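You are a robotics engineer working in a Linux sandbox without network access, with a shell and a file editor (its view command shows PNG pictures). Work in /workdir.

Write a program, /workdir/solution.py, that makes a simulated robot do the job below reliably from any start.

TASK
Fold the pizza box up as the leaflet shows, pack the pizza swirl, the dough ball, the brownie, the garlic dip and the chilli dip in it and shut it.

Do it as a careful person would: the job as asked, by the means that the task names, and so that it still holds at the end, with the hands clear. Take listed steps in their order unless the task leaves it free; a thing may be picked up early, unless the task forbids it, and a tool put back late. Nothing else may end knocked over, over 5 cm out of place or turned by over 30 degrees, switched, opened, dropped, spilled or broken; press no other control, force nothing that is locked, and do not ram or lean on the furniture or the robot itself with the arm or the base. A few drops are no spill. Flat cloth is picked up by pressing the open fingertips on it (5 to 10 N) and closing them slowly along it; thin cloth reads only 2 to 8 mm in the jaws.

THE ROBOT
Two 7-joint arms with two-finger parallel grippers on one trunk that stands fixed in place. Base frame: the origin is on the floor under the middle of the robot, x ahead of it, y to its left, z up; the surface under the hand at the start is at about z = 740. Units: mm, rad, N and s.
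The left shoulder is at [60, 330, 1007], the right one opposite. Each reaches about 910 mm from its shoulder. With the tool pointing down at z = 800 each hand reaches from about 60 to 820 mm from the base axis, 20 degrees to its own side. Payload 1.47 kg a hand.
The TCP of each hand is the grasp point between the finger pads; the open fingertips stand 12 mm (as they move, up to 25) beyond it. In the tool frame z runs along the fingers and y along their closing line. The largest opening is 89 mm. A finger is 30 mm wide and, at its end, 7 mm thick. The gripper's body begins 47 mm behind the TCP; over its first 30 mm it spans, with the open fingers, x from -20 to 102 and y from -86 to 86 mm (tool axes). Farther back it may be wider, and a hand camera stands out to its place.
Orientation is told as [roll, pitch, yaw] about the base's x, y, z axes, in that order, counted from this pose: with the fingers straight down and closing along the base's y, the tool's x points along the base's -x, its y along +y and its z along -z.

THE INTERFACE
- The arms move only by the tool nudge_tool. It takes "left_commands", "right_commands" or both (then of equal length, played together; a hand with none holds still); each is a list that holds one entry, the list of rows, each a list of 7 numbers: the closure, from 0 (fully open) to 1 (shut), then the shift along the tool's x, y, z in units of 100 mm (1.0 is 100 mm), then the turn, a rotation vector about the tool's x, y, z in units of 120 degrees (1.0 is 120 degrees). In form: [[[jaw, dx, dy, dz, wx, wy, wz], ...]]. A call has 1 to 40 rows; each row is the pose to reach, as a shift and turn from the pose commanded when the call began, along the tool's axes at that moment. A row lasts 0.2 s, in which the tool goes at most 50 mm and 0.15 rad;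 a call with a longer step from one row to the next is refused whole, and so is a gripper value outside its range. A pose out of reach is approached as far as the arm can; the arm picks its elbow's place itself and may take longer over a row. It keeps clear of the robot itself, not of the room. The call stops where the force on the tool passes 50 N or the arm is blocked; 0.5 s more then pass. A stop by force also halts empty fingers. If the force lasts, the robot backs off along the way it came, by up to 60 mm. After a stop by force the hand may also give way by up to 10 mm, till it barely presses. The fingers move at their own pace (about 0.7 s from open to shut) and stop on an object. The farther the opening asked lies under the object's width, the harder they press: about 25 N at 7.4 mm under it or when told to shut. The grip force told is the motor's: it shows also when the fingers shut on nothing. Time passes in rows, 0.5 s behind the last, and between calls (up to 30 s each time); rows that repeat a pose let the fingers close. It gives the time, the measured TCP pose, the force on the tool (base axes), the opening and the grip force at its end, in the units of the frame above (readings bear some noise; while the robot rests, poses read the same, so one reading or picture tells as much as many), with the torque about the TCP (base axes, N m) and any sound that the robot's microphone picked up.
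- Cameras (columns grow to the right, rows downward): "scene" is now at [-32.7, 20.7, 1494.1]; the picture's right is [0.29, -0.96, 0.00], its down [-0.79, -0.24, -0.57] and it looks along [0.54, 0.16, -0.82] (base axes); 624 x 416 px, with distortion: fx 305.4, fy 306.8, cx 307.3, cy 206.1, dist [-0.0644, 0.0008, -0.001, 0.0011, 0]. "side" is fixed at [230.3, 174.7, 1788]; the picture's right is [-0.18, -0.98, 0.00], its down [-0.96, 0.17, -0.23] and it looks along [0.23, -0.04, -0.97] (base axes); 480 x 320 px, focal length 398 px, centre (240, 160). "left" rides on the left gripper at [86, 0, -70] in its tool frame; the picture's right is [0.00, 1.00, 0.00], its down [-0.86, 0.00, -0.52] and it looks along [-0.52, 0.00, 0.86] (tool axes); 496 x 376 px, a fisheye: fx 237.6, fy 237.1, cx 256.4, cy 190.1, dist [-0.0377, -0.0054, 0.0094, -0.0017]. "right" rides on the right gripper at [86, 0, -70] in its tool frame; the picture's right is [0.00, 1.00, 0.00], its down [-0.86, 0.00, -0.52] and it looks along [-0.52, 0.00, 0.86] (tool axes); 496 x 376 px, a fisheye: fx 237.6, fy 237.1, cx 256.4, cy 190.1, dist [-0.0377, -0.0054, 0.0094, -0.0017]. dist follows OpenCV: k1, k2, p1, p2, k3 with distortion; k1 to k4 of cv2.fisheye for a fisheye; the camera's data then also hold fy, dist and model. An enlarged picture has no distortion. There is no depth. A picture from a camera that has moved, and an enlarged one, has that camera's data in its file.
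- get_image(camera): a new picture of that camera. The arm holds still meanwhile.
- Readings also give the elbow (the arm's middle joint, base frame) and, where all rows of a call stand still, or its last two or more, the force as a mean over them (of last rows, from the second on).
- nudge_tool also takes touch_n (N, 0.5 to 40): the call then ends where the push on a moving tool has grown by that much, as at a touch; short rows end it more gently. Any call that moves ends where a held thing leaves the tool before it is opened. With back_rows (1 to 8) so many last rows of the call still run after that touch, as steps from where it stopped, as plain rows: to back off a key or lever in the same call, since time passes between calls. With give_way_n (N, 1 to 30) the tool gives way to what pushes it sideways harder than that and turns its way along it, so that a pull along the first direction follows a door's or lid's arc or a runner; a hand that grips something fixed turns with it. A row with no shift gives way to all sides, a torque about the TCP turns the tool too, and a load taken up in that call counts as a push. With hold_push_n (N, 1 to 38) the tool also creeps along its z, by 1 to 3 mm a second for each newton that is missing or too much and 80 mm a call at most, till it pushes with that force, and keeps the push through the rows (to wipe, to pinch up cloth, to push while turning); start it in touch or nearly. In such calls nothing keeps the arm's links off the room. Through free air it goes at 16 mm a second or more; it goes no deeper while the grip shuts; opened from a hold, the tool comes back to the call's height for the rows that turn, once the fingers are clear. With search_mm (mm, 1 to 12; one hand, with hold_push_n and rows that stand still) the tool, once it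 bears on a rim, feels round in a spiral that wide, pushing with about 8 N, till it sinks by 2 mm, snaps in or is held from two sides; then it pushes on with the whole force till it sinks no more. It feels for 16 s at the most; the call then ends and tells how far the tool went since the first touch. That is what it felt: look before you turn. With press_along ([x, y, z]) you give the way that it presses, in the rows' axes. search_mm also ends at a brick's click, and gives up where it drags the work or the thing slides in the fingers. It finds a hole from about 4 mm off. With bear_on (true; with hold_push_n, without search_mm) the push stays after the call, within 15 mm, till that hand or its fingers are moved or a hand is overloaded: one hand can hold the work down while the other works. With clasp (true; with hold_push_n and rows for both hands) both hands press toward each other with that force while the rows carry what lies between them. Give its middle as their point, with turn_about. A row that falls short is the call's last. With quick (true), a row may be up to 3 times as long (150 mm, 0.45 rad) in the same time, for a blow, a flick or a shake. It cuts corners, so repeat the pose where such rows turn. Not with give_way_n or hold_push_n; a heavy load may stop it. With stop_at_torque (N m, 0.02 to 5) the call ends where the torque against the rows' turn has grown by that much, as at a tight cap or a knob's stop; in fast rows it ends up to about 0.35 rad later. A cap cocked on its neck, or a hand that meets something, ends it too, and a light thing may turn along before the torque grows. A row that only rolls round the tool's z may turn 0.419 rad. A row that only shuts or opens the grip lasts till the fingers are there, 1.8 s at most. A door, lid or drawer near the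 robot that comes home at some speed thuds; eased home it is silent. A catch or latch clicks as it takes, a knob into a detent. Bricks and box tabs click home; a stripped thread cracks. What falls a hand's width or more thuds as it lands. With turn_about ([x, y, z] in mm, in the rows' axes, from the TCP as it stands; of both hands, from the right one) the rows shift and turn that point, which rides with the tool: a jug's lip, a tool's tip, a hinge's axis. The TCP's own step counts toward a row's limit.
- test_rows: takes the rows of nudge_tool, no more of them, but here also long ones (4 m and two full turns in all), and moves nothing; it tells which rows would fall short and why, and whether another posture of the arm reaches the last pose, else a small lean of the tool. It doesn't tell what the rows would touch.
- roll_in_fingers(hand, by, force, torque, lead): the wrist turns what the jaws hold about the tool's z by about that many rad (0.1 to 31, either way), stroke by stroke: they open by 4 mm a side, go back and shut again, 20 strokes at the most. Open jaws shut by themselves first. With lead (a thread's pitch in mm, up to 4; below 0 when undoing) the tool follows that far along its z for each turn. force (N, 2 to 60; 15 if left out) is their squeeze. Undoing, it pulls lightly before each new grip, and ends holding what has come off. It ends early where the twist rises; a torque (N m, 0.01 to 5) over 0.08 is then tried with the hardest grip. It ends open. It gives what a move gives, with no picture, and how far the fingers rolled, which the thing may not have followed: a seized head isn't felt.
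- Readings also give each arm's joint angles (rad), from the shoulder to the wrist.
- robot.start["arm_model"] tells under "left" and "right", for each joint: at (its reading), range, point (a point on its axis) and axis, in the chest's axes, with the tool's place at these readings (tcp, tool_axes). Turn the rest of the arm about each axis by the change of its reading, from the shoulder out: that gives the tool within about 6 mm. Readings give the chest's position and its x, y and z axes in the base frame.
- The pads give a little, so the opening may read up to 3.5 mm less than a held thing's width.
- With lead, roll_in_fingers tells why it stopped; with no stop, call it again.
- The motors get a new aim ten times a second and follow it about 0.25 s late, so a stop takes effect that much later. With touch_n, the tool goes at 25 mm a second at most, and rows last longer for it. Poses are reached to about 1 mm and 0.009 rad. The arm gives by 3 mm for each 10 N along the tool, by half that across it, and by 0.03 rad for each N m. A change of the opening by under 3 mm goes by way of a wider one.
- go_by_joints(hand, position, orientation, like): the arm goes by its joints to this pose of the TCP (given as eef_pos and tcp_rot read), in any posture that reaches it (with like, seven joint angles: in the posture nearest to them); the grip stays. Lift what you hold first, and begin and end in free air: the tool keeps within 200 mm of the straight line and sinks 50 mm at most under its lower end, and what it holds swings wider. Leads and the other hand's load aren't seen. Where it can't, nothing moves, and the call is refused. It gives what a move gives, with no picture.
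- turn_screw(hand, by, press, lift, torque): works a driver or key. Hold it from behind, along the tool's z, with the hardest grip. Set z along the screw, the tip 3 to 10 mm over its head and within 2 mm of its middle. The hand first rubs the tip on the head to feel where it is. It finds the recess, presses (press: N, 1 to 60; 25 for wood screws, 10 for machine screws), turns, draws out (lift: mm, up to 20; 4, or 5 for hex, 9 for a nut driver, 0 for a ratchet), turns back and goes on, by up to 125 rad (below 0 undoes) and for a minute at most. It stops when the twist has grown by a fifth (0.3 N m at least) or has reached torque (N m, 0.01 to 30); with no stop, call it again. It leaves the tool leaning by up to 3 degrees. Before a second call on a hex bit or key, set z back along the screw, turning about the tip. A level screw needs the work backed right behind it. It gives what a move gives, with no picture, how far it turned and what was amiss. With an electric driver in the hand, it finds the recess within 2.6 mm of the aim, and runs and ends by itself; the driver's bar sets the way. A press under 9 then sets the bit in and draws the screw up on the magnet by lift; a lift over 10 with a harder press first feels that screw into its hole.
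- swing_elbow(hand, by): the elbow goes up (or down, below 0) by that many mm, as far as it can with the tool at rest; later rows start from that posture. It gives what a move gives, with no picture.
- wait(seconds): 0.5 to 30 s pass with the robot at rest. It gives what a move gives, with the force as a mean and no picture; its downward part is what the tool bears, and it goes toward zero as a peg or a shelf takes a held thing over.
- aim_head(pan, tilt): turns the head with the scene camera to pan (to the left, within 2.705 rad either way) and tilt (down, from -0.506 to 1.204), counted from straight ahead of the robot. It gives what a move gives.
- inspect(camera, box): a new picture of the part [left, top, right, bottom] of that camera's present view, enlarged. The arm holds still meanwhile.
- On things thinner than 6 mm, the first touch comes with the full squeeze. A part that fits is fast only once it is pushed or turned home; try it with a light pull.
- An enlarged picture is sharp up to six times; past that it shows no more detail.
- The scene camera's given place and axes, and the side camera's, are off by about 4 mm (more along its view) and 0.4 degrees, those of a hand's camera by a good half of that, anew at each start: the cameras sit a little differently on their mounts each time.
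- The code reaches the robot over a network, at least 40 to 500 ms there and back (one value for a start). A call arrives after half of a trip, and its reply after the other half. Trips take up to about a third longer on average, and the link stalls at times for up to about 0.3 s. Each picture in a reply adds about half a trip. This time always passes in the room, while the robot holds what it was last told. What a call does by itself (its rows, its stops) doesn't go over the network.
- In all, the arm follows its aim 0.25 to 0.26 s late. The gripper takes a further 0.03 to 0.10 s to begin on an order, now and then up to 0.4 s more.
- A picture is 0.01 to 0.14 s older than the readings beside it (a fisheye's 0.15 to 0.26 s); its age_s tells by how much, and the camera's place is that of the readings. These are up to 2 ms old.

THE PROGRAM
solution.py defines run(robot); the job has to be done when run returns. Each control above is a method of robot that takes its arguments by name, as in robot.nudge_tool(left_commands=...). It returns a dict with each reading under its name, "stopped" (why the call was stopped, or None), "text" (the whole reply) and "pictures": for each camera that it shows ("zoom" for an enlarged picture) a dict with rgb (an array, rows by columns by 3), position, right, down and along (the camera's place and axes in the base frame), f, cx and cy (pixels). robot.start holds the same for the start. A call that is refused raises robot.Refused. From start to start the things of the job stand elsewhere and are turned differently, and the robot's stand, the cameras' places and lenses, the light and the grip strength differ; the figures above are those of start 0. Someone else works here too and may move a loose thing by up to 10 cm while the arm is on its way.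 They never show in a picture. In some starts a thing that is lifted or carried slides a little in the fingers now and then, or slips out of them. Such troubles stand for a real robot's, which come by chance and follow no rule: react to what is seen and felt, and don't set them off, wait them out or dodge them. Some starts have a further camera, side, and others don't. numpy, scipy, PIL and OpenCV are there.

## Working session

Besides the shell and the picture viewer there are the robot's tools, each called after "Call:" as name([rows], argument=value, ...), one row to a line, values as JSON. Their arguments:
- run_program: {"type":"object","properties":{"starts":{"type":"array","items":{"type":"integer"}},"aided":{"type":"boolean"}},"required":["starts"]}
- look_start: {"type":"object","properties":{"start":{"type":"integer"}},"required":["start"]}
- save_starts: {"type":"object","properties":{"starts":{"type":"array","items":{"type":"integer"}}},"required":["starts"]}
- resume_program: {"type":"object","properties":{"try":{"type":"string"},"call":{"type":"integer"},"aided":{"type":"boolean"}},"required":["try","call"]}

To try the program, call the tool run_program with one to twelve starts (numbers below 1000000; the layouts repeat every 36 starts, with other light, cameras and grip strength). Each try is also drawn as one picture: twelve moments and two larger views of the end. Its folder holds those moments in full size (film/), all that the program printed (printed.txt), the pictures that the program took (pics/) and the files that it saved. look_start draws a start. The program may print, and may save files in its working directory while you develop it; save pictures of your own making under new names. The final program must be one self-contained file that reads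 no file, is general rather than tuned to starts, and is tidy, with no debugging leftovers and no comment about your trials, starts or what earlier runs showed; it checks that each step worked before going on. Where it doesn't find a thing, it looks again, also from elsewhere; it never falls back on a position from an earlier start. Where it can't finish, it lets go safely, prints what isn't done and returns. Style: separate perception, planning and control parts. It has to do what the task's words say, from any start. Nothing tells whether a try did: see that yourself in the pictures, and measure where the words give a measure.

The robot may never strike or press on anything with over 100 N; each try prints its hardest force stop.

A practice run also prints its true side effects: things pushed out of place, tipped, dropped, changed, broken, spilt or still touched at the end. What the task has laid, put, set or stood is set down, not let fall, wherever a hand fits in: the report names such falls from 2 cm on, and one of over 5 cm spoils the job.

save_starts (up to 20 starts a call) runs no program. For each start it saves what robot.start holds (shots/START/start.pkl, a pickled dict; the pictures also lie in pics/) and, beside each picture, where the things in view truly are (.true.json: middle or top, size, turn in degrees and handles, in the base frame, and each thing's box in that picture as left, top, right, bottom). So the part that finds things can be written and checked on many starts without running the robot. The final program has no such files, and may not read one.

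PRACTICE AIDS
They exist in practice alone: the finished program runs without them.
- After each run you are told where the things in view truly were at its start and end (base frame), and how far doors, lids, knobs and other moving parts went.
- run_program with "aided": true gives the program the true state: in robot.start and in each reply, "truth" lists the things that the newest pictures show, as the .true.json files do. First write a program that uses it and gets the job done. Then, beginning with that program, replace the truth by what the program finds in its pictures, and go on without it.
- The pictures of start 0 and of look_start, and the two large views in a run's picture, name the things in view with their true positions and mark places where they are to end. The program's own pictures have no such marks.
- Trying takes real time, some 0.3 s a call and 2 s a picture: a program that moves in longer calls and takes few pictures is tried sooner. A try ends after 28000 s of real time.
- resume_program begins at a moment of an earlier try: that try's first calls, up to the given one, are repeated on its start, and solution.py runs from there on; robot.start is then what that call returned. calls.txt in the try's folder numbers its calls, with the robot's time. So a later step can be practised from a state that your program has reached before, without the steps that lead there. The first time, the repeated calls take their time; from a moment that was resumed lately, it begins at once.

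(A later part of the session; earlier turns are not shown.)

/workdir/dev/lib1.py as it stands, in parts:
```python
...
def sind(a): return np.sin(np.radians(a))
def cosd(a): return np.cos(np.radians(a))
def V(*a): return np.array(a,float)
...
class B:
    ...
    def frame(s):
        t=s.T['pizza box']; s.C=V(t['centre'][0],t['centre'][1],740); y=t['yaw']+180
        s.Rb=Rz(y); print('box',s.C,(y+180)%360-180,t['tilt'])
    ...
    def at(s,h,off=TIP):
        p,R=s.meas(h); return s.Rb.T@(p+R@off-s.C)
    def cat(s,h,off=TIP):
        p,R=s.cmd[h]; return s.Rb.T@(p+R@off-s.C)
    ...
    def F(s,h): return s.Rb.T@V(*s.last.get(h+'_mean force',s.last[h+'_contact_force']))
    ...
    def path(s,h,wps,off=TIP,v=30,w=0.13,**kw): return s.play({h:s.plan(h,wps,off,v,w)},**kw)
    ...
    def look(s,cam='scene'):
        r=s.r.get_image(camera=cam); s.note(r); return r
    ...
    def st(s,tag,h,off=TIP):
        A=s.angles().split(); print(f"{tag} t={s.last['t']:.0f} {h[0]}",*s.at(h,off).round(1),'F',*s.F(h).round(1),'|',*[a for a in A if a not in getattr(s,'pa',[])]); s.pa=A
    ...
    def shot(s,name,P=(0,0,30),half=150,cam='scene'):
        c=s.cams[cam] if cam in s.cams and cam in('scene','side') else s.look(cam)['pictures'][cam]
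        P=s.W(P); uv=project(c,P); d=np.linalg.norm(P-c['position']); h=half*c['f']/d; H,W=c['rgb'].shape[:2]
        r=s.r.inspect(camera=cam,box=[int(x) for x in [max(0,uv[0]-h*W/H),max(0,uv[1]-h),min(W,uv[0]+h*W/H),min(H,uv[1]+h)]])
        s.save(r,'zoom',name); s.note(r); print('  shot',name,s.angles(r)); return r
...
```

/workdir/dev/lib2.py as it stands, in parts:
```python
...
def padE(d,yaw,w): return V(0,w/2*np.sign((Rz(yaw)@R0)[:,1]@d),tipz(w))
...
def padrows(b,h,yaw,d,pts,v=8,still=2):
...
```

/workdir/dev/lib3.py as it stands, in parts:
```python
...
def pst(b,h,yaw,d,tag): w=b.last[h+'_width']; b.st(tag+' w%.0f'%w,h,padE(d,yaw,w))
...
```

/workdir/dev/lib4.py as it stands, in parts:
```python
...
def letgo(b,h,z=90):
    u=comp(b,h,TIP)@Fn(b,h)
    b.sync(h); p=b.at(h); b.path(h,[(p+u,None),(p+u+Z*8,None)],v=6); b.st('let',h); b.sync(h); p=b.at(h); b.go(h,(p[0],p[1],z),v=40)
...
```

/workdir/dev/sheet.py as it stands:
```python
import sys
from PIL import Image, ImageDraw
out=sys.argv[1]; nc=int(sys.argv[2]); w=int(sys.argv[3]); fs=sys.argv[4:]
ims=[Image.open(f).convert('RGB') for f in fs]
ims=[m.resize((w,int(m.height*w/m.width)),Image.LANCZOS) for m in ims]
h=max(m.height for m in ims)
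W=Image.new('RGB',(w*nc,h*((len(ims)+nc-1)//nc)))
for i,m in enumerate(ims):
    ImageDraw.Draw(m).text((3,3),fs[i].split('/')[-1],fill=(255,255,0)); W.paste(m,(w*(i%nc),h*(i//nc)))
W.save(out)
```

Call:
resume_program(try="043_start2", call=188, aided=true)

```text
start 2: the program ran to its end; ended at 468 s after 45 calls; force stops 0; side effects: pizza box is still touched; pizza box flap is still touched; picture: runs/044_start2/film.png
truly, at the start (base frame, mm): pizza box middle [477.0, 122.0, 741.0], turned -178.0 degrees; pizza swirl middle [456.0, 439.0, 761.0], turned 77.0 degrees; pizza box inside top [477.0, 121.0, 743.0], turned -178.0 degrees; dough ball middle [549.0, 418.0, 764.0], turned 117.0 degrees; brownie middle [642.0, 397.0, 760.0], turned 85.0 degrees; garlic dip middle [519.0, 504.0, 762.0], turned -103.0 degrees; chilli dip middle [613.0, 483.0, 762.0], turned -83.0 degrees; pizza box back wall middle [481.0, -1.0, 741.0], turned to -0.0 degrees (shut 90.0, open 0.0); pizza box right back ear middle [363.0, -4.0, 741.0], turned to 0.0 degrees (shut 90.0, open 0.0); pizza box lid middle [484.0, -119.0, 741.0], turned to 0.0 degrees (shut 90.0, open 0.0); pizza box left back ear middle [599.0, 3.0, 741.0], turned to 0.0 degrees (shut 90.0, open 0.0); pizza box right side middle [359.0, 119.0, 741.0], turned to 0.0 degrees (shut 90.0, open 0.0); pizza box right lid wing middle [377.0, -126.0, 741.0], turned to 0.0 degrees (shut 90.0, open 0.0); pizza box left side middle [595.0, 126.0, 741.0], turned to 0.0 degrees (shut 90.0, open 0.0); pizza box left lid wing middle [592.0, -119.0, 741.0], turned to 0.0 degrees (shut 90.0, open 0.0); white serving board middle [558.0, 457.0, 745.0], turned -103.0 degrees
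truly, at the end (base frame, mm): pizza box middle [454.0, 154.0, 741.0], turned -179.0 degrees; pizza swirl middle [462.0, 441.0, 761.0], turned 75.0 degrees; pizza box inside top [454.0, 153.0, 743.0], turned -179.0 degrees; dough ball middle [549.0, 418.0, 764.0], turned 117.0 degrees; brownie middle [642.0, 397.0, 760.0], turned 85.0 degrees; garlic dip middle [519.0, 504.0, 762.0], turned -103.0 degrees; chilli dip middle [613.0, 483.0, 762.0], turned -83.0 degrees; pizza box lid flap middle [460.0, -149.0, 873.0], turned to 67.8 degrees (shut 90.0, open 0.0); pizza box inner wall middle [452.0, 244.0, 769.0], turned to 94.8 degrees (shut 90.0, open 0.0); pizza box front wall middle [451.0, 251.0, 768.0], turned to 89.5 degrees (shut 90.0, open 0.0); pizza box wall top middle [452.0, 248.0, 795.0], turned to 84.4 degrees (shut 90.0, open 0.0); pizza box left side middle [546.0, 156.0, 768.0], turned to 88.9 degrees (shut 90.0, open 0.0); pizza box right side middle [362.0, 152.0, 768.0], turned to 88.9 degrees (shut 90.0, open 0.0); pizza box left front ear middle [514.0, 249.0, 769.0], turned to 89.6 degrees (shut 90.0, open 0.0); pizza box left back ear middle [518.0, 62.0, 769.0], turned to 89.7 degrees (shut 90.0, open 0.0); pizza box lid middle [458.0, -70.0, 809.0], turned to -1.1 degrees (shut 90.0, open 0.0)
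truly, parts that move: pizza box back wall turns from 90 (shut) to 0 (open) degrees: -0 at the start, -0.1 to 90 on the way, 90 at the end; pizza box right back ear turns from 90 (shut) to 0 (open) degrees: 0 at the start, 0 to 89.6 on the way, 85.9 at the end; pizza box lid turns from 90 (shut) to 0 (open) degrees: 0 at the start, -1.1 to 14.7 on the way, -1.1 at the end; pizza box left back ear turns from 90 (shut) to 0 (open) degrees: 0 at the start, 0 to 89.8 on the way, 89.7 at the end; pizza box right side turns from 90 (shut) to 0 (open) degrees: 0 at the start, 0 to 88.9 on the way, 88.9 at the end; pizza box right lid wing turns from 90 (shut) to 0 (open) degrees: 0 at the start, 0 to 166.2 on the way, 97.5 at the end; pizza box left side turns from 90 (shut) to 0 (open) degrees: 0 at the start, 0 to 88.9 on the way, 88.9 at the end; pizza box left lid wing turns from 90 (shut) to 0 (open) degrees: 0 at the start, 0 to 95.1 on the way, 95 at the end
box [454. 115. 740.] 1.0 0
  !! off by left 32.2 []
let t=385 l -1.0 -247.6 9.7 F -0.9 0.4 0.2 | Lbe=90 Lw=95 Rbe=86 Rw=98 @454,115,742 y1 t0
drag t=391 l -0.4 -190.7 4.4 F -0.1 -2.2 7.5 | Rs=89 @453,153,741
box [453. 154. 740.] 1.0 0
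hold [ 1.9 -3.5 33.1] t=398 l 0.6 -244.8 3.3 F 1.5 -1.8 27.8 | @453,154,742
box [453. 154. 740.] 1.0 0
down t=404 r -0.5 -382.0 0.6 F -0.6 0.3 2.2 |
edge [ -1.7 -12.8   7.2] t=408 r -1.0 -376.0 0.7 F -1.3 -10.6 5.7 |
a8 P12.6 T3.3 t=409 r -1.5 -374.2 7.0 F -0.7 -13.0 -0.2 | k3=8 @453,155,742
a20 P11.9 T3.8 t=411 r -1.4 -371.5 16.3 F -0.5 -12.6 1.4 | k3=21
a34 P13.1 T3.9 t=413 r -1.5 -366.1 26.0 F -0.2 -12.2 4.6 | k3=35
a48 P13.1 T3.2 t=414 r -1.6 -359.2 33.7 F 0.1 -11.0 7.3 | k3=48
free t=416 r -0.8 -383.5 22.2 F -0.5 0.3 0.0 | k3=21
over w40 t=423 r 0.1 -328.6 36.2 F -0.4 -3.1 2.1 | k3=96
rest w40 t=425 r -0.3 -368.4 89.8 F -0.3 -0.1 -0.0 | k3=51
  shot s2 Lbe=90 Lw=95 Rbe=86 Rw=98 k3=51 @453,155,742 y1 t0
  !! off by left 27.8 []
let t=428 l 0.1 -246.0 10.6 F -1.2 -0.3 0.1 | @454,154,742
box [454. 154. 740.] 1.0 0
hold [ 0.5 -1.4 19.5] t=437 l 0.9 10.3 3.3 F 1.2 -0.9 16.4 | Ls=89 Rs=89 f1=90 f2=84 f3=95 @454,154,741
box [454. 154. 740.] 1.0 0
under w40 t=440 r 0.2 -350.9 13.5 F 0.2 -0.5 0.1 | Rw=98
k1 15 w40 t=442 r -0.3 -331.8 81.2 F -0.2 -0.5 -0.3 | Rbe=86 k2=8 k3=56
k1 30 w40 t=445 r -0.3 -302.4 139.9 F 0.7 -1.4 -0.1 | k2=14 k3=61
k1 45 w40 t=447 r -0.2 -260.3 188.1 F -0.5 -0.8 -0.1 | k2=15 k3=63
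k1 60 w40 t=449 r -0.1 -206.9 224.2 F -0.4 -0.8 0.6 | k1=46 k3=65
k1 75 w40 t=452 r -0.1 -145.4 244.9 F 1.4 -1.0 2.1 | Rbe=87 k1=61 k3=68
k1 90 w40 t=454 r -0.0 -79.9 249.3 F -0.5 -0.3 1.7 | Rbe=89 k1=76 k3=71
k1 102 w40 t=456 r -0.2 -29.5 240.0 F 0.6 0.2 1.9 | Rbe=90 k1=89
  shot s3 Lbe=90 Ls=89 Rbe=90 Rs=89 f1=90 f2=84 f3=95 k1=89 k3=71 @454,154,741 y1 t0
rest w40 t=468 r -0.3 -303.3 139.3 F -0.3 -1.5 0.9 | Rbe=86 k2=-1 k3=68
  shot s4 Lbe=90 Ls=89 Rbe=86 Rs=89 f1=90 f2=84 f3=95 k2=-1 k3=68 @454,154,741 y1 t0
```

```bash
cd /workdir; tail -8 runs/044_start2/calls.txt; python dev/sheet.py /tmp/a.png 2 700 runs/044_start2/s2.png runs/044_start2/s3.png runs/044_start2/s4.png runs/044_start2/film/$(ls runs/044_start2/film | tail -1)
```

```text
226 449.3 s nudge_tool
227 451.6 s nudge_tool
228 454.0 s nudge_tool
229 456.4 s nudge_tool
230 456.4 s inspect
231 462.1 s wait
232 467.5 s nudge_tool
233 467.5 s inspect
```

View /tmp/a.png

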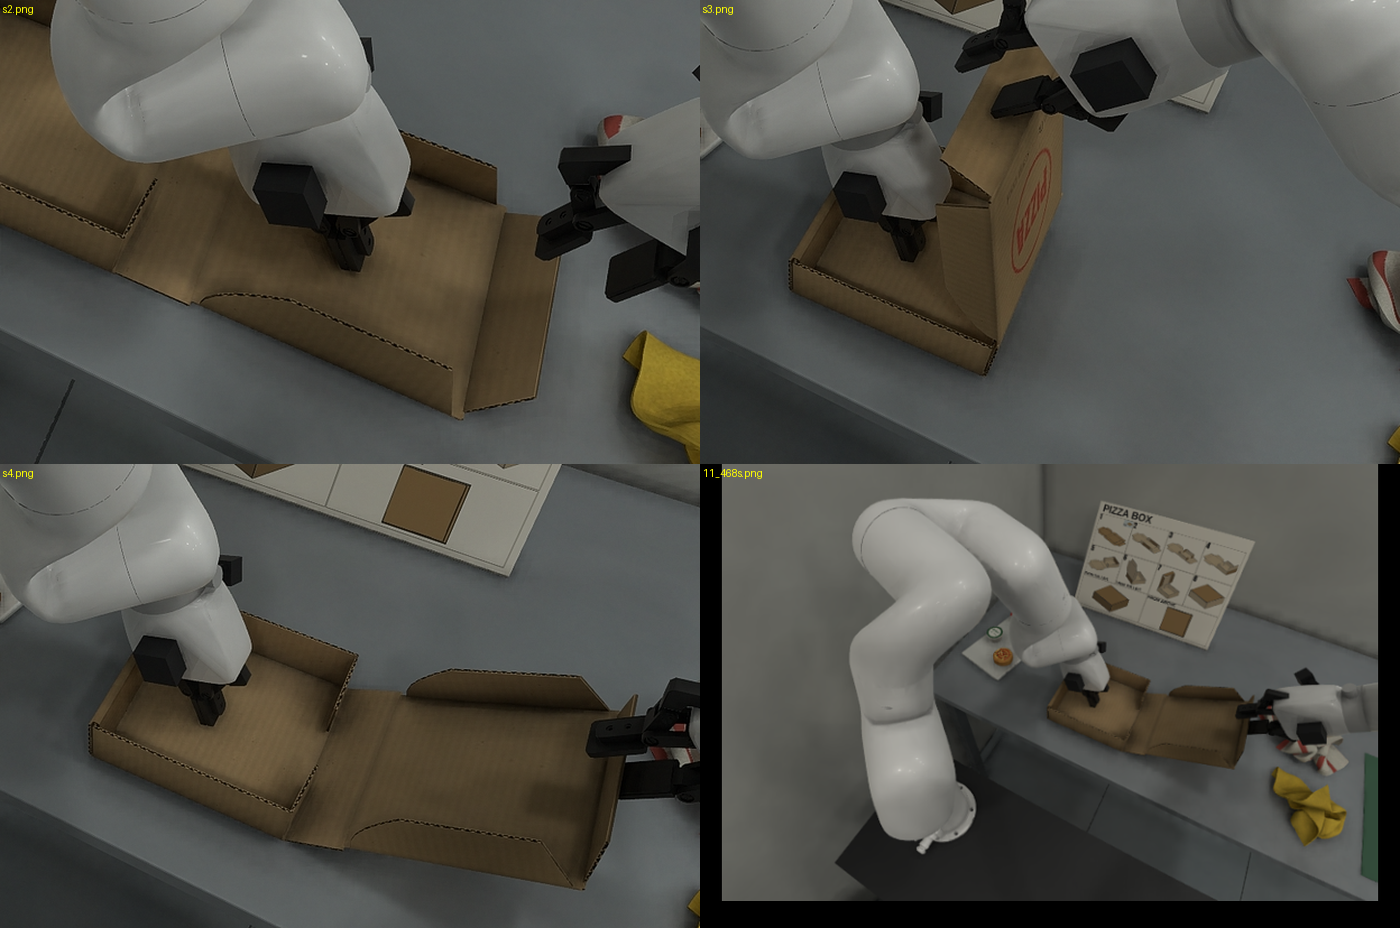

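```bash
cd /workdir && cat > dev/e12.py <<'EOF'
def U(a): return V(0,cosd(a),sind(a))
def shutoff(n,l,d):
    "offset of shut tip centre from a plane with outward normal n"
    back=d*sind(l)+Z*cosd(l); side=d*cosd(l)-Z*sind(l)
    return max(-(k*back@n)+abs(w*side@n) for k,w in ((0,6.5),(8.5,13)))
def close(b):
    Y=V(0,1,0); K1=V(0,-96.5,1.5); K2=V(0,-96.5,54.5)
    R=lambda pts,**kw:padrows(b,'right',-180,-Y,pts,**kw); L=lambda pts,**kw:padrows(b,'left',-180,Y,pts,**kw)
    def sr(t): b.look('side'); pst(b,'right',-180,-Y,t); 
    def sl(t): b.look('side'); pst(b,'left',-180,Y,t); print('     R',b.F('right'))
    L([((0,125,90),0,45),((0,115,38),0,60),((0,102.5,38),0,60)],v=15); sl('block')
    def up(a,l): n=U(270-a); return K1+222*U(180-a)+n*(1.5+shutoff(n,l,-Y)),0,l
    R([((0,-370,110),0,60),((0,-350,70),0,60),up(22,60)],v=20); sr('under')
    R([up(a,60) for a in range(30,91,10)],v=15); sr('90')
    def on(be,a,w,l):
        n=U(be+90); p=K2+a*U(be)+1.5*n
        if w==0: return p+n*shutoff(n,l,-Y),0,l
        return p+n*7*max(0,sind(be-l))+w*V(0,-cosd(l),-sind(l)),w,l
    for q in [(78,162,0,60),(65,150,0,55),(55,140,0,48),(47,128,20,42),(40,105,60,34),(33,82,85,28),(25,70,84,37)]:
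        R([on(*q)],v=10); sr(f'be{q[0]}')
    b.shot('s1',(0,0,80),180)
    def fl(be,k3,s=23): return K2+183.3*U(be)+s*U(be-k3)+1.5*U(be-k3+90)
    L([((0,125,38),0,60),((0,140,120),30,50),(fl(25,62)+V(0,12,12),30,50)],v=15); sl('near')
    for q,l in [((25,70),50),((23,85),50),((21,100),55),((19,112),60),((14,110),60),((10,106),60)]:
        L([(fl(*q),30,l)],v=5)
        e=fl(*q)-b.at('left',padE(Y,-180,b.last['left_width'])); b.path('left',[(b.cat('left')+e,None)]*3); sl(f'tuck{q}')
        if q[0] in(19,10): b.shot(f's2_{q[0]}',(0,50,70),120)
    L([((0,105,70),30,55),((0,110,105),30,40),((0,72,100),0,20)],v=8); sl('off')
    for z in (80,70,62,57,53,50):
        L([((0,72,z),0,20)],v=4); sl('press')
        if b.F('left')[2]>10: break
    L([((0,72,120),0,20),((0,200,150),0,20)],v=20); R([((0,-115,50),89,37),((0,-200,150),89,30)],v=15); sr('free'); b.last=b.r.wait(seconds=20); b.shot('s3',(0,0,50),130)
def run(robot):
    global START; START=robot.start
    b=B(robot); b.look(); b.frame(); h='right'
    padrows(b,h,-180,V(0,-1,0),[((0,-335,150),60,45),((0,-380,170),60,45)],v=15); b.look('side'); b.st('free',h)
    letgo(b,'left',90); b.look('side'); b.frame(); b.st('rest',h)
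    close(b)
EOF
cat dev/lib1.py dev/lib2.py dev/lib3.py dev/lib4.py dev/e12.py > solution.py
```

```text
(no output)
```

Call:
resume_program(try="044_start2", call=232, aided=true)

```text
start 2: the program ran to its end; ended at 547 s after 58 calls; force stops 0; side effects: none; picture: runs/045_start2/film.png
truly, at the start (base frame, mm): pizza box middle [477.0, 122.0, 741.0], turned -178.0 degrees; pizza swirl middle [456.0, 439.0, 761.0], turned 77.0 degrees; pizza box inside top [477.0, 121.0, 743.0], turned -178.0 degrees; dough ball middle [549.0, 418.0, 764.0], turned 117.0 degrees; brownie middle [642.0, 397.0, 760.0], turned 85.0 degrees; garlic dip middle [519.0, 504.0, 762.0], turned -103.0 degrees; chilli dip middle [613.0, 483.0, 762.0], turned -83.0 degrees; pizza box back wall middle [481.0, -1.0, 741.0], turned to -0.0 degrees (shut 90.0, open 0.0); pizza box right back ear middle [363.0, -4.0, 741.0], turned to 0.0 degrees (shut 90.0, open 0.0); pizza box lid middle [484.0, -119.0, 741.0], turned to 0.0 degrees (shut 90.0, open 0.0); pizza box left back ear middle [599.0, 3.0, 741.0], turned to 0.0 degrees (shut 90.0, open 0.0); pizza box right side middle [359.0, 119.0, 741.0], turned to 0.0 degrees (shut 90.0, open 0.0); pizza box right lid wing middle [377.0, -126.0, 741.0], turned to 0.0 degrees (shut 90.0, open 0.0); pizza box left side middle [595.0, 126.0, 741.0], turned to 0.0 degrees (shut 90.0, open 0.0); pizza box left lid wing middle [592.0, -119.0, 741.0], turned to 0.0 degrees (shut 90.0, open 0.0); white serving board middle [558.0, 457.0, 745.0], turned -103.0 degrees
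truly, at the end (base frame, mm): pizza box middle [454.0, 156.0, 741.0], turned -179.0 degrees; pizza swirl middle [462.0, 441.0, 761.0], turned 75.0 degrees; dough ball middle [549.0, 418.0, 764.0], turned 117.0 degrees; brownie middle [642.0, 397.0, 760.0], turned 85.0 degrees; garlic dip middle [519.0, 504.0, 762.0], turned -103.0 degrees; chilli dip middle [613.0, 483.0, 762.0], turned -83.0 degrees; pizza box lid flap middle [452.0, 239.0, 816.0], turned to 89.4 degrees (shut 90.0, open 0.0); pizza box wall top middle [452.0, 250.0, 795.0], turned to 90.1 degrees (shut 90.0, open 0.0); pizza box inner wall middle [452.0, 246.0, 768.0], turned to 89.1 degrees (shut 90.0, open 0.0); pizza box lid middle [455.0, 145.0, 816.0], turned to 79.9 degrees (shut 90.0, open 0.0); pizza box front wall middle [452.0, 253.0, 768.0], turned to 89.4 degrees (shut 90.0, open 0.0); pizza box right lid wing middle [370.0, 152.0, 797.0], turned to 96.9 degrees (shut 90.0, open 0.0); pizza box left lid wing middle [540.0, 156.0, 797.0], turned to 94.6 degrees (shut 90.0, open 0.0); pizza box right side middle [362.0, 154.0, 768.0], turned to 89.2 degrees (shut 90.0, open 0.0); pizza box left side middle [546.0, 158.0, 768.0], turned to 89.2 degrees (shut 90.0, open 0.0); pizza box back wall middle [457.0, 58.0, 768.0], turned to 86.5 degrees (shut 90.0, open 0.0)
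truly, parts that move: pizza box back wall turns from 90 (shut) to 0 (open) degrees: -0 at the start, -0.1 to 90.5 on the way, 86.5 at the end; pizza box right back ear turns from 90 (shut) to 0 (open) degrees: 0 at the start, 0 to 90 on the way, 89.4 at the end; pizza box lid turns from 90 (shut) to 0 (open) degrees: 0 at the start, -1.2 to 80.1 on the way, 79.9 at the end; pizza box left back ear turns from 90 (shut) to 0 (open) degrees: 0 at the start, 0 to 90 on the way, 89.4 at the end; pizza box right side turns from 90 (shut) to 0 (open) degrees: 0 at the start, 0 to 89.2 on the way, 89.2 at the end; pizza box right lid wing turns from 90 (shut) to 0 (open) degrees: 0 at the start, 0 to 97.5 on the way, 96.9 at the end; pizza box left side turns from 90 (shut) to 0 (open) degrees: 0 at the start, 0 to 89.2 on the way, 89.2 at the end; pizza box left lid wing turns from 90 (shut) to 0 (open) degrees: 0 at the start, 0 to 95 on the way, 94.6 at the end
k3=51 @453,155,741 y1 t0
  !! off by left 12.6 []
let t=471 l 0.2 9.7 9.1 F 0.1 0.6 0.0 |
box [453. 155. 740.] 1.0 0
rest t=472 r -0.2 -355.8 188.8 F -0.8 0.8 0.5 |
block w0 t=475 l 0.2 102.4 38.5 F 0.2 -0.1 -0.1 | Lw=95 Rw=97 k2=-1
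     R [0.1 0.1 0.2]
under w0 t=479 r -0.5 -308.2 70.3 F 0.1 0.0 -0.1 |
90 w0 t=484 r 0.1 -101.0 223.9 F 0.3 -0.1 0.0 | k2=6 @453,156,743 t1
be78 w0 t=486 r 0.1 -66.2 214.0 F 0.2 -0.5 0.4 | k2=11 @453,157,741 t0
be65 w0 t=488 r 0.2 -35.1 192.2 F -0.2 -0.6 0.4 | k2=24 @452,157,742
be55 w0 t=489 r 1.0 -18.0 171.4 F -0.0 -0.6 0.5 | k2=34 @452,157,741
be47 w20 t=491 r 0.7 -25.3 137.5 F -0.2 -0.3 1.1 | k1=90 k2=42
be40 w60 t=494 r 0.7 -67.1 90.5 F 0.2 -0.4 1.2 | Lbe=90 Rbe=90 k2=49
be33 w85 t=496 r 0.1 -104.4 61.4 F 0.0 -0.6 1.1 | k2=55 @453,157,741
be25 w85 t=498 r 0.3 -100.8 35.4 F -0.3 -0.4 1.6 | k2=63 k3=50 @453,156,741
  shot s1 Lbe=90 Lw=95 Rbe=90 f1=90 f2=84 f3=95 k1=90 k2=63 k3=50 @453,156,741 y1 t0
near w30 t=501 l 0.4 101.4 131.7 F 0.3 -0.2 -0.0 | Ls=89 Rw=97
     R [-0.  -0.1  0.8]
tuck(25, 70) w30 t=504 l 0.6 86.8 116.8 F -0.1 1.0 1.0 | f3=95 k2=66 k3=64 @453,151,741
     R [-0.1 -0.8 -0.1]
tuck(23, 85) w30 t=507 l 0.0 84.4 106.4 F 0.2 2.0 0.9 | f1=90 k1=89 k2=68 k3=74 @453,152,742
     R [-0.1 -1.9 -0.2]
tuck(21, 100) w30 t=509 l 0.5 80.5 97.6 F 0.1 2.6 1.0 | Lbe=89 Rbe=89 k1=86 k2=74 k3=84 @453,153,741
     R [-0.3 -2.4 -1. ]
tuck(19, 112) w30 t=512 l 0.1 77.2 91.2 F -0.0 3.4 1.3 | k2=75 k3=93 @453,152,741
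     R [-0.6 -3.2 -0.8]
  shot s2_19 Lbe=89 Rbe=89 Rfe=90 f1=90 f2=84 f3=95 k1=86 k2=75 k3=93 @453,152,741 y1 t0
tuck(14, 110) w30 t=515 l 0.3 81.1 75.0 F 0.6 3.1 0.9 | Rfe=90 k2=80 k3=91 y2
     R [-0.4 -2.9 -0.4]
tuck(10, 106) w33 t=518 l 1.0 82.9 67.5 F -5.1 -0.2 25.7 | f2=87 f3=94 y1
     R [ 0.2 -2.6 -1. ]
  shot s2_10 Lbe=89 Rbe=89 Rw=97 f1=90 f2=87 f3=94 k1=86 k2=80 k3=91 @453,152,741 y1 t0
  !! stopped stopped in row 4 (left hand): the held thing left the tool; the commanded pose is now the measured one
off w32 t=520 l 1.4 89.2 70.6 F 0.0 0.2 -1.0 | Rw=97 f1=89 f2=86 f3=93 k3=89 @453,157,741
     R [0.3 1.  0.8]
press w8 t=522 l 5.4 79.1 93.4 F -5.9 7.1 31.1 | f1=90 f2=91 f3=90 @456,155,741
     R [ 0.4 -0.1  0.1]
  !! stopped stopped in row 4 (left hand): the held thing left the tool; the commanded pose is now the measured one
free w89 t=527 r 0.4 -197.0 150.8 F -0.0 0.2 -0.0 | Ls=89 Lw=95 Rs=89 f1=89 f2=90 f3=89 @454,156,741
  shot s3 Ls=89 Lw=95 Rs=89 Rw=97 f1=89 f2=90 f3=89 k2=80 k3=89 @454,156,741 y1 t0
```

```bash
cd /workdir; ls; ls runs | tail -5; ls runs/045_start2 runs/045_start2/pics | head -80; wc -l dev/*.py
```

```text
dev
geo.py
lay0.png
lay1.png
leaf.png
pics
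rect.png
runs
sheet_scene0.png
sheet_scene1.png
sheet_side0.png
sheet_side1.png
shots
solution.py
start0
summ.py
v.png
041_start2
042_start2
043_start2
044_start2
045_start2
runs/045_start2:
calls.txt
film
film.png
log.pkl
pics
printed.txt
s1.png
s2_10.png
s2_19.png
s3.png
solution.py

runs/045_start2/pics:
285_scene.json
285_scene.png
287_side.json
287_side.png
290_side.json
290_side.png
292_side.json
292_side.png
294_side.json
294_side.png
296_side.json
296_side.png
298_side.json
298_side.png
300_side.json
300_side.png
302_side.json
302_side.png
304_side.json
304_side.png
307_side.json
307_side.png
309_side.json
309_side.png
311_side.json
311_side.png
312_zoom.json
312_zoom.png
314_side.json
314_side.png
317_side.json
317_side.png
320_side.json
320_side.png
323_side.json
323_side.png
326_side.json
326_side.png
327_zoom.json
327_zoom.png
330_side.json
330_side.png
333_side.json
333_side.png
334_zoom.json
334_zoom.png
337_side.json
337_side.png
339_side.json
339_side.png
342_side.json
342_side.png
344_zoom.json
344_zoom.png
   48 dev/e1.py
   20 dev/e10.py
   21 dev/e11.py
   38 dev/e12.py
   53 dev/e2.py
   55 dev/e3.py
   51 dev/e4.py
   30 dev/e5.py
   15 dev/e6.py
   29 dev/e7.py
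   21 dev/e8.py
   16 dev/e9.py
   17 dev/fitk.py
   18 dev/fitk2.py
   16 dev/grect.py
   20 dev/layouts.py
   42 dev/lib0.py
  150 dev/lib1.py
   38 dev/lib2.py
   57 dev/lib3.py
   30 dev/lib4.py
   16 dev/rect.py
   10 dev/sheet.py
  811 total
```

```bash
cd /workdir; cat dev/lib1.py dev/lib2.py
```

```text
import numpy as np, cv2, pickle, time
from scipy.spatial.transform import Rotation as Rot, Slerp
from PIL import Image
np.set_printoptions(precision=1,suppress=True,linewidth=200)
R0=np.diag([-1.,1.,-1.])
def rpy2R(r): return Rot.from_euler('xyz',r).as_matrix()@R0
def R2rpy(R): return Rot.from_matrix(R@R0.T).as_euler('xyz')
def Rz(a): return Rot.from_euler('z',a,degrees=True).as_matrix()
def Rx(a): return Rot.from_euler('x',a,degrees=True).as_matrix()
def Ry(a): return Rot.from_euler('y',a,degrees=True).as_matrix()
def sind(a): return np.sin(np.radians(a))
def cosd(a): return np.cos(np.radians(a))
def V(*a): return np.array(a,float)
TIP=V(0,0,24.5)
HS=('left','right')
SHORT={'left side':'Ls','right side':'Rs','left front ear':'Lfe','right front ear':'Rfe','left back ear':'Lbe','right back ear':'Rbe','front wall':'f1','wall top':'f2','inner wall':'f3','back wall':'k1','lid':'k2','lid flap':'k3','left lid wing':'Lw','right lid wing':'Rw'}
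LOG=[]
class B:
    def __init__(s,robot):
        s.r=robot; s.last=robot.start; s.cmd={}
        for h in HS: s.sync(h)
        s.jaw={h:(1. if robot.start[h+'_width']<2 else 1-robot.start[h+'_width']/89) for h in HS}
        s.C=V(0,0,740); s.Rb=np.eye(3); s.T={}; s.cams={}
        s.note(robot.start)
    def note(s,r):
        for t in r.get('truth') or []: s.T[t['name'].replace('pizza box ','')]=t
        for k,p in (r.get('pictures') or {}).items(): s.cams[k]=p
    def frame(s):
        t=s.T['pizza box']; s.C=V(t['centre'][0],t['centre'][1],740); y=t['yaw']+180
        s.Rb=Rz(y); print('box',s.C,(y+180)%360-180,t['tilt'])
    def meas(s,h): return V(*s.last[h+'_eef_pos']),rpy2R(s.last[h+'_tcp_rot'])
    def sync(s,h): s.cmd[h]=s.meas(h)
    def W(s,p): return s.C+s.Rb@V(*p)
    def at(s,h,off=TIP):
        p,R=s.meas(h); return s.Rb.T@(p+R@off-s.C)
    def cat(s,h,off=TIP):
        p,R=s.cmd[h]; return s.Rb.T@(p+R@off-s.C)
    def ori(s,h): return s.Rb.T@s.cmd[h][1]
    def F(s,h): return s.Rb.T@V(*s.last.get(h+'_mean force',s.last[h+'_contact_force']))
    def plan(s,h,wps,off=TIP,v=30,w=0.13):
        p0,Ra=s.cmd[h]; q0=p0+Ra@off; j=s.jaw[h]; out=[]
        for wp in wps:
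            q=s.W(wp[0]) if wp[0] is not None else q0; R=s.Rb@wp[1] if len(wp)>1 and wp[1] is not None else Ra
            if len(wp)>2: j=wp[2]
            rv=Rot.from_matrix(Ra.T@R).as_rotvec()
            n=max(1,int(np.ceil(max(np.linalg.norm(q-q0)/v,np.linalg.norm(rv)/w)-1e-6)))
            for i in range(1,n+1):
                Ri=Ra@Rot.from_rotvec(rv*i/n).as_matrix(); out.append((q0+(q-q0)*i/n-Ri@off,Ri,j))
            q0,Ra=q,R
        return out
    def play(s,plans,**kw):
        n=max(len(p) for p in plans.values())
        plans={h:p+[p[-1]]*(n-len(p)) for h,p in plans.items()}
        i=0
        while i<n:
            k=min(40,n-i)
            for h,pl in plans.items():
                for m in range(k):
                    if np.linalg.norm(Rot.from_matrix(s.cmd[h][1].T@pl[i+m][1]).as_rotvec())>2.6: k=m;break
            a={}
            for h,pl in plans.items():
                p0,Ra=s.cmd[h]
                a[h+'_commands']=[[[float(j),*(Ra.T@(p-p0)/100),*(Rot.from_matrix(Ra.T@R).as_rotvec()/np.radians(120))] for p,R,j in pl[i:i+k]]]
            r=s.r.nudge_tool(**a,**kw); s.last=r; s.note(r)
            for h,pl in plans.items():
                old=s.cmd[h]
                s.cmd[h]=pl[i+k-1][:2]; s.jaw[h]=pl[i+k-1][2]
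                e=np.linalg.norm(s.meas(h)[0]-s.cmd[h][0])
                if not r['stopped'] and not kw: LOG.append((h,s.cmd[h],s.meas(h),r[h+'_joint angles'],r.get(h+'_mean force'),r[h+'_contact_force'],r[h+'_wrist_torque'])); pickle.dump((s.r.start.get('arm_model'),s.r.start['chest position'],LOG),open('log.pkl','wb'))
                if r['stopped'] and 'row\'s line' in r['stopped']:
                    seq=[old]+[x[:2] for x in pl[i:i+k]]; m=s.meas(h)[0]; best=None
                    for (pa,Ra),(pb,Rb) in zip(seq,seq[1:]):
                        d=pb-pa; t=np.clip((m-pa)@d/max(d@d,1e-9),0,1); e=np.linalg.norm(pa+t*d-m)
                        if best is None or e<best[0]: best=(e,pa+t*d,Ra@Rot.from_rotvec(t*Rot.from_matrix(Ra.T@Rb).as_rotvec()).as_matrix())
                    s.cmd[h]=best[1:]
                elif r['stopped'] or 'hold_push_n' in kw: s.sync(h)
                elif e>8+np.linalg.norm(r[h+'_contact_force']): print('  !! off by',h,round(e,1),[l for l in r['text'].split('\n') if ':' not in l[:32] and 'allow a turn' not in l]); s.sync(h)
            if r['stopped']:
                if 'touch_n' not in kw: print('  !! stopped',r['stopped'])
                return r
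            i+=k
        return r
    def path(s,h,wps,off=TIP,v=30,w=0.13,**kw): return s.play({h:s.plan(h,wps,off,v,w)},**kw)
    def go(s,h,p,R=None,jaw=None,**kw): return s.path(h,[(p,R,s.jaw[h] if jaw is None else jaw)],**kw)
    def look(s,cam='scene'):
        r=s.r.get_image(camera=cam); s.note(r); return r
    def angles(s,r=None):
        r=r or s.last
        return ' '.join(sorted(f"{SHORT[t['name'][10:]]}={t['now']:.0f}" for t in r.get('truth') or [] if 'now' in t and abs(t['now'])>0.7))+' '+' '.join('@%d,%d,%d y%d t%d'%(*t['centre'],(t['yaw']+360)%360-180,t['tilt']) for t in r.get('truth') or [] if t['name']=='pizza box')
    def st(s,tag,h,off=TIP):
        A=s.angles().split(); print(f"{tag} t={s.last['t']:.0f} {h[0]}",*s.at(h,off).round(1),'F',*s.F(h).round(1),'|',*[a for a in A if a not in getattr(s,'pa',[])]); s.pa=A
    def save(s,r,cam,name):
        p=r['pictures'][cam]; Image.fromarray(p['rgb']).save(name+'.png')
    def shot(s,name,P=(0,0,30),half=150,cam='scene'):
        c=s.cams[cam] if cam in s.cams and cam in('scene','side') else s.look(cam)['pictures'][cam]
        P=s.W(P); uv=project(c,P); d=np.linalg.norm(P-c['position']); h=half*c['f']/d; H,W=c['rgb'].shape[:2]
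        r=s.r.inspect(camera=cam,box=[int(x) for x in [max(0,uv[0]-h*W/H),max(0,uv[1]-h),min(W,uv[0]+h*W/H),min(H,uv[1]+h)]])
        s.save(r,'zoom',name); s.note(r); print('  shot',name,s.angles(r)); return r
def project(c,P):
    P=np.asarray(P,float)-c['position']; x=P@c['right']; y=P@c['down']; z=P@c['along']
    m=c.get('model'); fy=c.get('fy',c['f'])
    if m=='fisheye':
        r=np.hypot(x,y); t=np.arctan2(r,z); k=c['dist']; td=t*(1+k[0]*t**2+k[1]*t**4+k[2]*t**6+k[3]*t**8); sc=td/np.maximum(r,1e-9); u,v=x*sc,y*sc
    else:
        u,v=x/z,y/z
        if m=='radial':
            k1,k2,p1,p2,k3=c['dist']; r2=u*u+v*v; f=1+k1*r2+k2*r2**2+k3*r2**3
            u,v=u*f+2*p1*u*v+p2*(r2+2*u*u),v*f+p1*(r2+2*v*v)+2*p2*u*v
    return np.stack([c['f']*u+c['cx'],fy*v+c['cy']],-1)
def tipz(w): return 12+np.sqrt(55**2-(35.465-(89-w)/2)**2)-42.04
def J(w): return float(np.clip(1-w/89,0,1))
def raw(b,h,poses):
    "poses: (tcp in box frame,R in box frame,w)"
    return [(b.W(p),b.Rb@R,J(w)) for p,R,w in poses]
S={'left':1,'right':-1}
def RS(h,l=15): return Ry(l*S[h])@Rz(-180 if h=='left' else 0)@R0
def up(b,h,z):
    p=b.at(h); b.sync(h); p[2]=z; b.go(h,p,v=40)
def turn(b,h,p,R,yaw_from,yaw_to,jaw):
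    n=int(abs(yaw_to-yaw_from)//100)+1; p0=b.cat(h)
    b.path(h,[(p0+(V(*p)-p0)*i/n,Rz(yaw_from+(yaw_to-yaw_from)*i/n)@R0,jaw) for i in range(1,n)]+[(p,R,jaw)],v=40)
def hold(b,h,x,y,R,F=24):
    b.go(h,(x,y,12),R,1,v=40)
    b.go(h,(x,y,-3),touch_n=3,v=3)
    b.play({h:[(*b.cmd[h],1)]*4},hold_push_n=F,bear_on=True); b.st('hold',h)
class Arm:
    def __init__(s,start,h):
        m=start['arm_model'][h]; s.h=h; s.q0=V(*m['at']); s.ax=np.array(m['axis']); s.ax/=np.linalg.norm(s.ax,axis=1)[:,None]
        c=V(*start['chest position']); s.pt=np.array(m['point'])+c; s.p0=V(*m['tcp'])+c; s.R0=np.array(m['tool_axes']).T; s.rng=np.array(m['range'])
    def fk(s,q):
        R=np.eye(3); t=np.zeros(3); ax=[]; pt=[]
        for i in range(7):
            a=R@s.ax[i]; p=R@s.pt[i]+t; ax.append(a); pt.append(p)
            Q=Rot.from_rotvec(a*(q[i]-s.q0[i])).as_matrix(); R=Q@R; t=Q@(t-p)+p
        return R@s.p0+t,R@s.R0,np.array(ax),np.array(pt)
    def jac(s,q):
        p,R,ax,pt=s.fk(q); return np.vstack([np.cross(ax,p-pt).T,ax.T])
    def ik(s,p,R,j3=0):
        az=np.arctan2(p[1]-s.pt[0][1],p[0]-s.pt[0][0]); sg=s.ax[0][2]
        q=V(az*sg,0.2,j3,1.4,0,1.2,0)
        Rq=s.fk(q)[1]; q[6]=Rot.from_matrix(Rq.T@R).as_rotvec()[2]*np.sign(s.fk(q)[2][6]@Rq[:,2])
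        for _ in range(60):
            pq,Rq,_,_=s.fk(q); e=np.r_[p-pq,200*Rot.from_matrix(R@Rq.T).as_rotvec()]; Jm=s.jac(q); Jm[3:]*=200; Jm[:,2]=0
            d=Jm.T@np.linalg.solve(Jm@Jm.T+25*np.eye(6),e); q=np.clip(q+d/max(1,np.abs(d).max()/0.3),*s.rng.T)
        return q,np.linalg.norm(e)
def home(b,h,p,R,j3=0):
    a=Arm(b.r.start,h); R=b.Rb@R; P=b.W(p)-R@TIP; q,e=a.ik(P,R,j3)
    b.last=b.r.go_by_joints(hand=h,position=[float(x) for x in P],orientation=[float(x) for x in R2rpy(R)],like=[float(x) for x in q]); b.sync(h)
    print('home',h,np.degrees(q),round(e,1),np.degrees(b.last[h+'_joint angles']),b.last['stopped'])
def jo(b): print('   q',*[np.degrees(b.last[h+'_joint angles']).round() for h in HS])
Z=V(0,0,1)
def padR(d,l,yaw):
    "lean outward (d) by l"
    return Rot.from_rotvec(np.cross(Z,d)*np.radians(l)).as_matrix()@Rz(yaw)@R0
def padE(d,yaw,w): return V(0,w/2*np.sign((Rz(yaw)@R0)[:,1]@d),tipz(w))
def lift(b,h,yaw,H,d,L,steps,bite=6,w=40,top=85):
    H=V(*H); d=V(*d); R=padR(d,8,yaw); E=padE(d,yaw,w)
    b.path(h,[(H+d*(L+12)+Z*top,R,J(w)),(H+d*(L+10)+Z*10,R,J(w))],E,v=30)
    b.go(h,H+d*(L+9)-Z*5,off=E,touch_n=3,v=2); z0=b.cat(h,E)[2]
    b.path(h,[(H+d*(L+4)+Z*(z0-2),R)]+[(H+d*(L-bite)+Z*(z0-2),R)]*3,E,v=2); b.st('edge',h,E)
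    u=lambda a:d*cosd(a)+Z*sind(a); t=lambda a:-d*sind(a)+Z*cosd(a)
    for a,P in steps:
        m=b.at(h,E)-H; c=b.cat(h,E)-H; f=b.F(h); r=np.hypot(m@d,m[2]); a0=np.degrees(np.arctan2(m[2],m@d))
        rad=(c-m)@u(a0)-(0.4*(P-f@u(a0)) if m[2]>3 else 0); tan=(c-m)@t(a0) if m[2]>3 else 1
        n=int(np.ceil(np.radians(abs(a-a0))*r/5))
        b.path(h,[(H+u(x)*(r+rad)+t(x)*tan,R) for x in list(np.linspace(a0,a,n+1)[1:])+[a,a]],E,v=8); b.st(f'a{a}',h,E)
    b.go(h,H+u(a)*L+d*20+Z*3,off=E)
def padrows(b,h,yaw,d,pts,v=8,still=2):
    "pts: (point of outer pad corner, w, lean)"
    out=[]; w0=89*(1-b.jaw[h]); z=b.ori(h)[:,2]; q0=np.r_[b.cat(h,padE(d,yaw,w0)),w0,np.degrees(np.arctan2(-z@d,-z[2]))]
    for p,w,l in pts:
        q=np.r_[p,w,l]; n=int(max(1,np.ceil(np.linalg.norm((q-q0)[:4])/v),np.ceil(abs(q[4]-q0[4])/7)))
        for i in range(1,n+1):
            x=q0+(q-q0)*i/n; R=padR(d,x[4],yaw); out.append((x[:3]-R@padE(d,yaw,x[3]),R,x[3]))
        q0=q
    r=b.play({h:raw(b,h,out+[out[-1]]*still)})
    if 'click' in r['text']: print('   ',[l for l in r['text'].split('\n') if 'click' in l])
def padpt(H,d,L,a,l,deep=18):
    u=lambda a:d*cosd(a)+Z*sind(a); c=max(a,90-l)
    return H+Z*1.5+L*u(a)-deep*u(c)+1.5*(d*sind(c)-Z*cosd(c))
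def ear(b,h,s,f,amax,T):
    R=Rx(-8*f)@RS(h,10 if s==S[h] else 0)
    def P(g,z=14):
        u=V(-s*sind(g),f*cosd(g),0); n=V(s*cosd(g),f*sind(g),0)
        return V(s*92,f*93.3,z)+35*u+n*(1.5+15*abs(n[0])+11*abs(n[1]))
    b.path(h,[(P(0,85)+V(s*42,0,0),R,1),(P(0)+V(s*42,0,0),R,1),(P(0)+V(s*10,0,0),R,1)],v=30)
    b.path(h,[(P(g),R,1) for g in range(0,amax+1,10)]+[(P(amax),R,1)]*2,v=8); b.st('ear',h); b.last=b.r.wait(seconds=T)
    b.path(h,[(P(g),R,1) for g in range(amax,69,-10)]+[(P(70)+V(0,f*25,0),R,1),(P(70,85)+V(0,f*25,0),R,1)],v=15); pass
```

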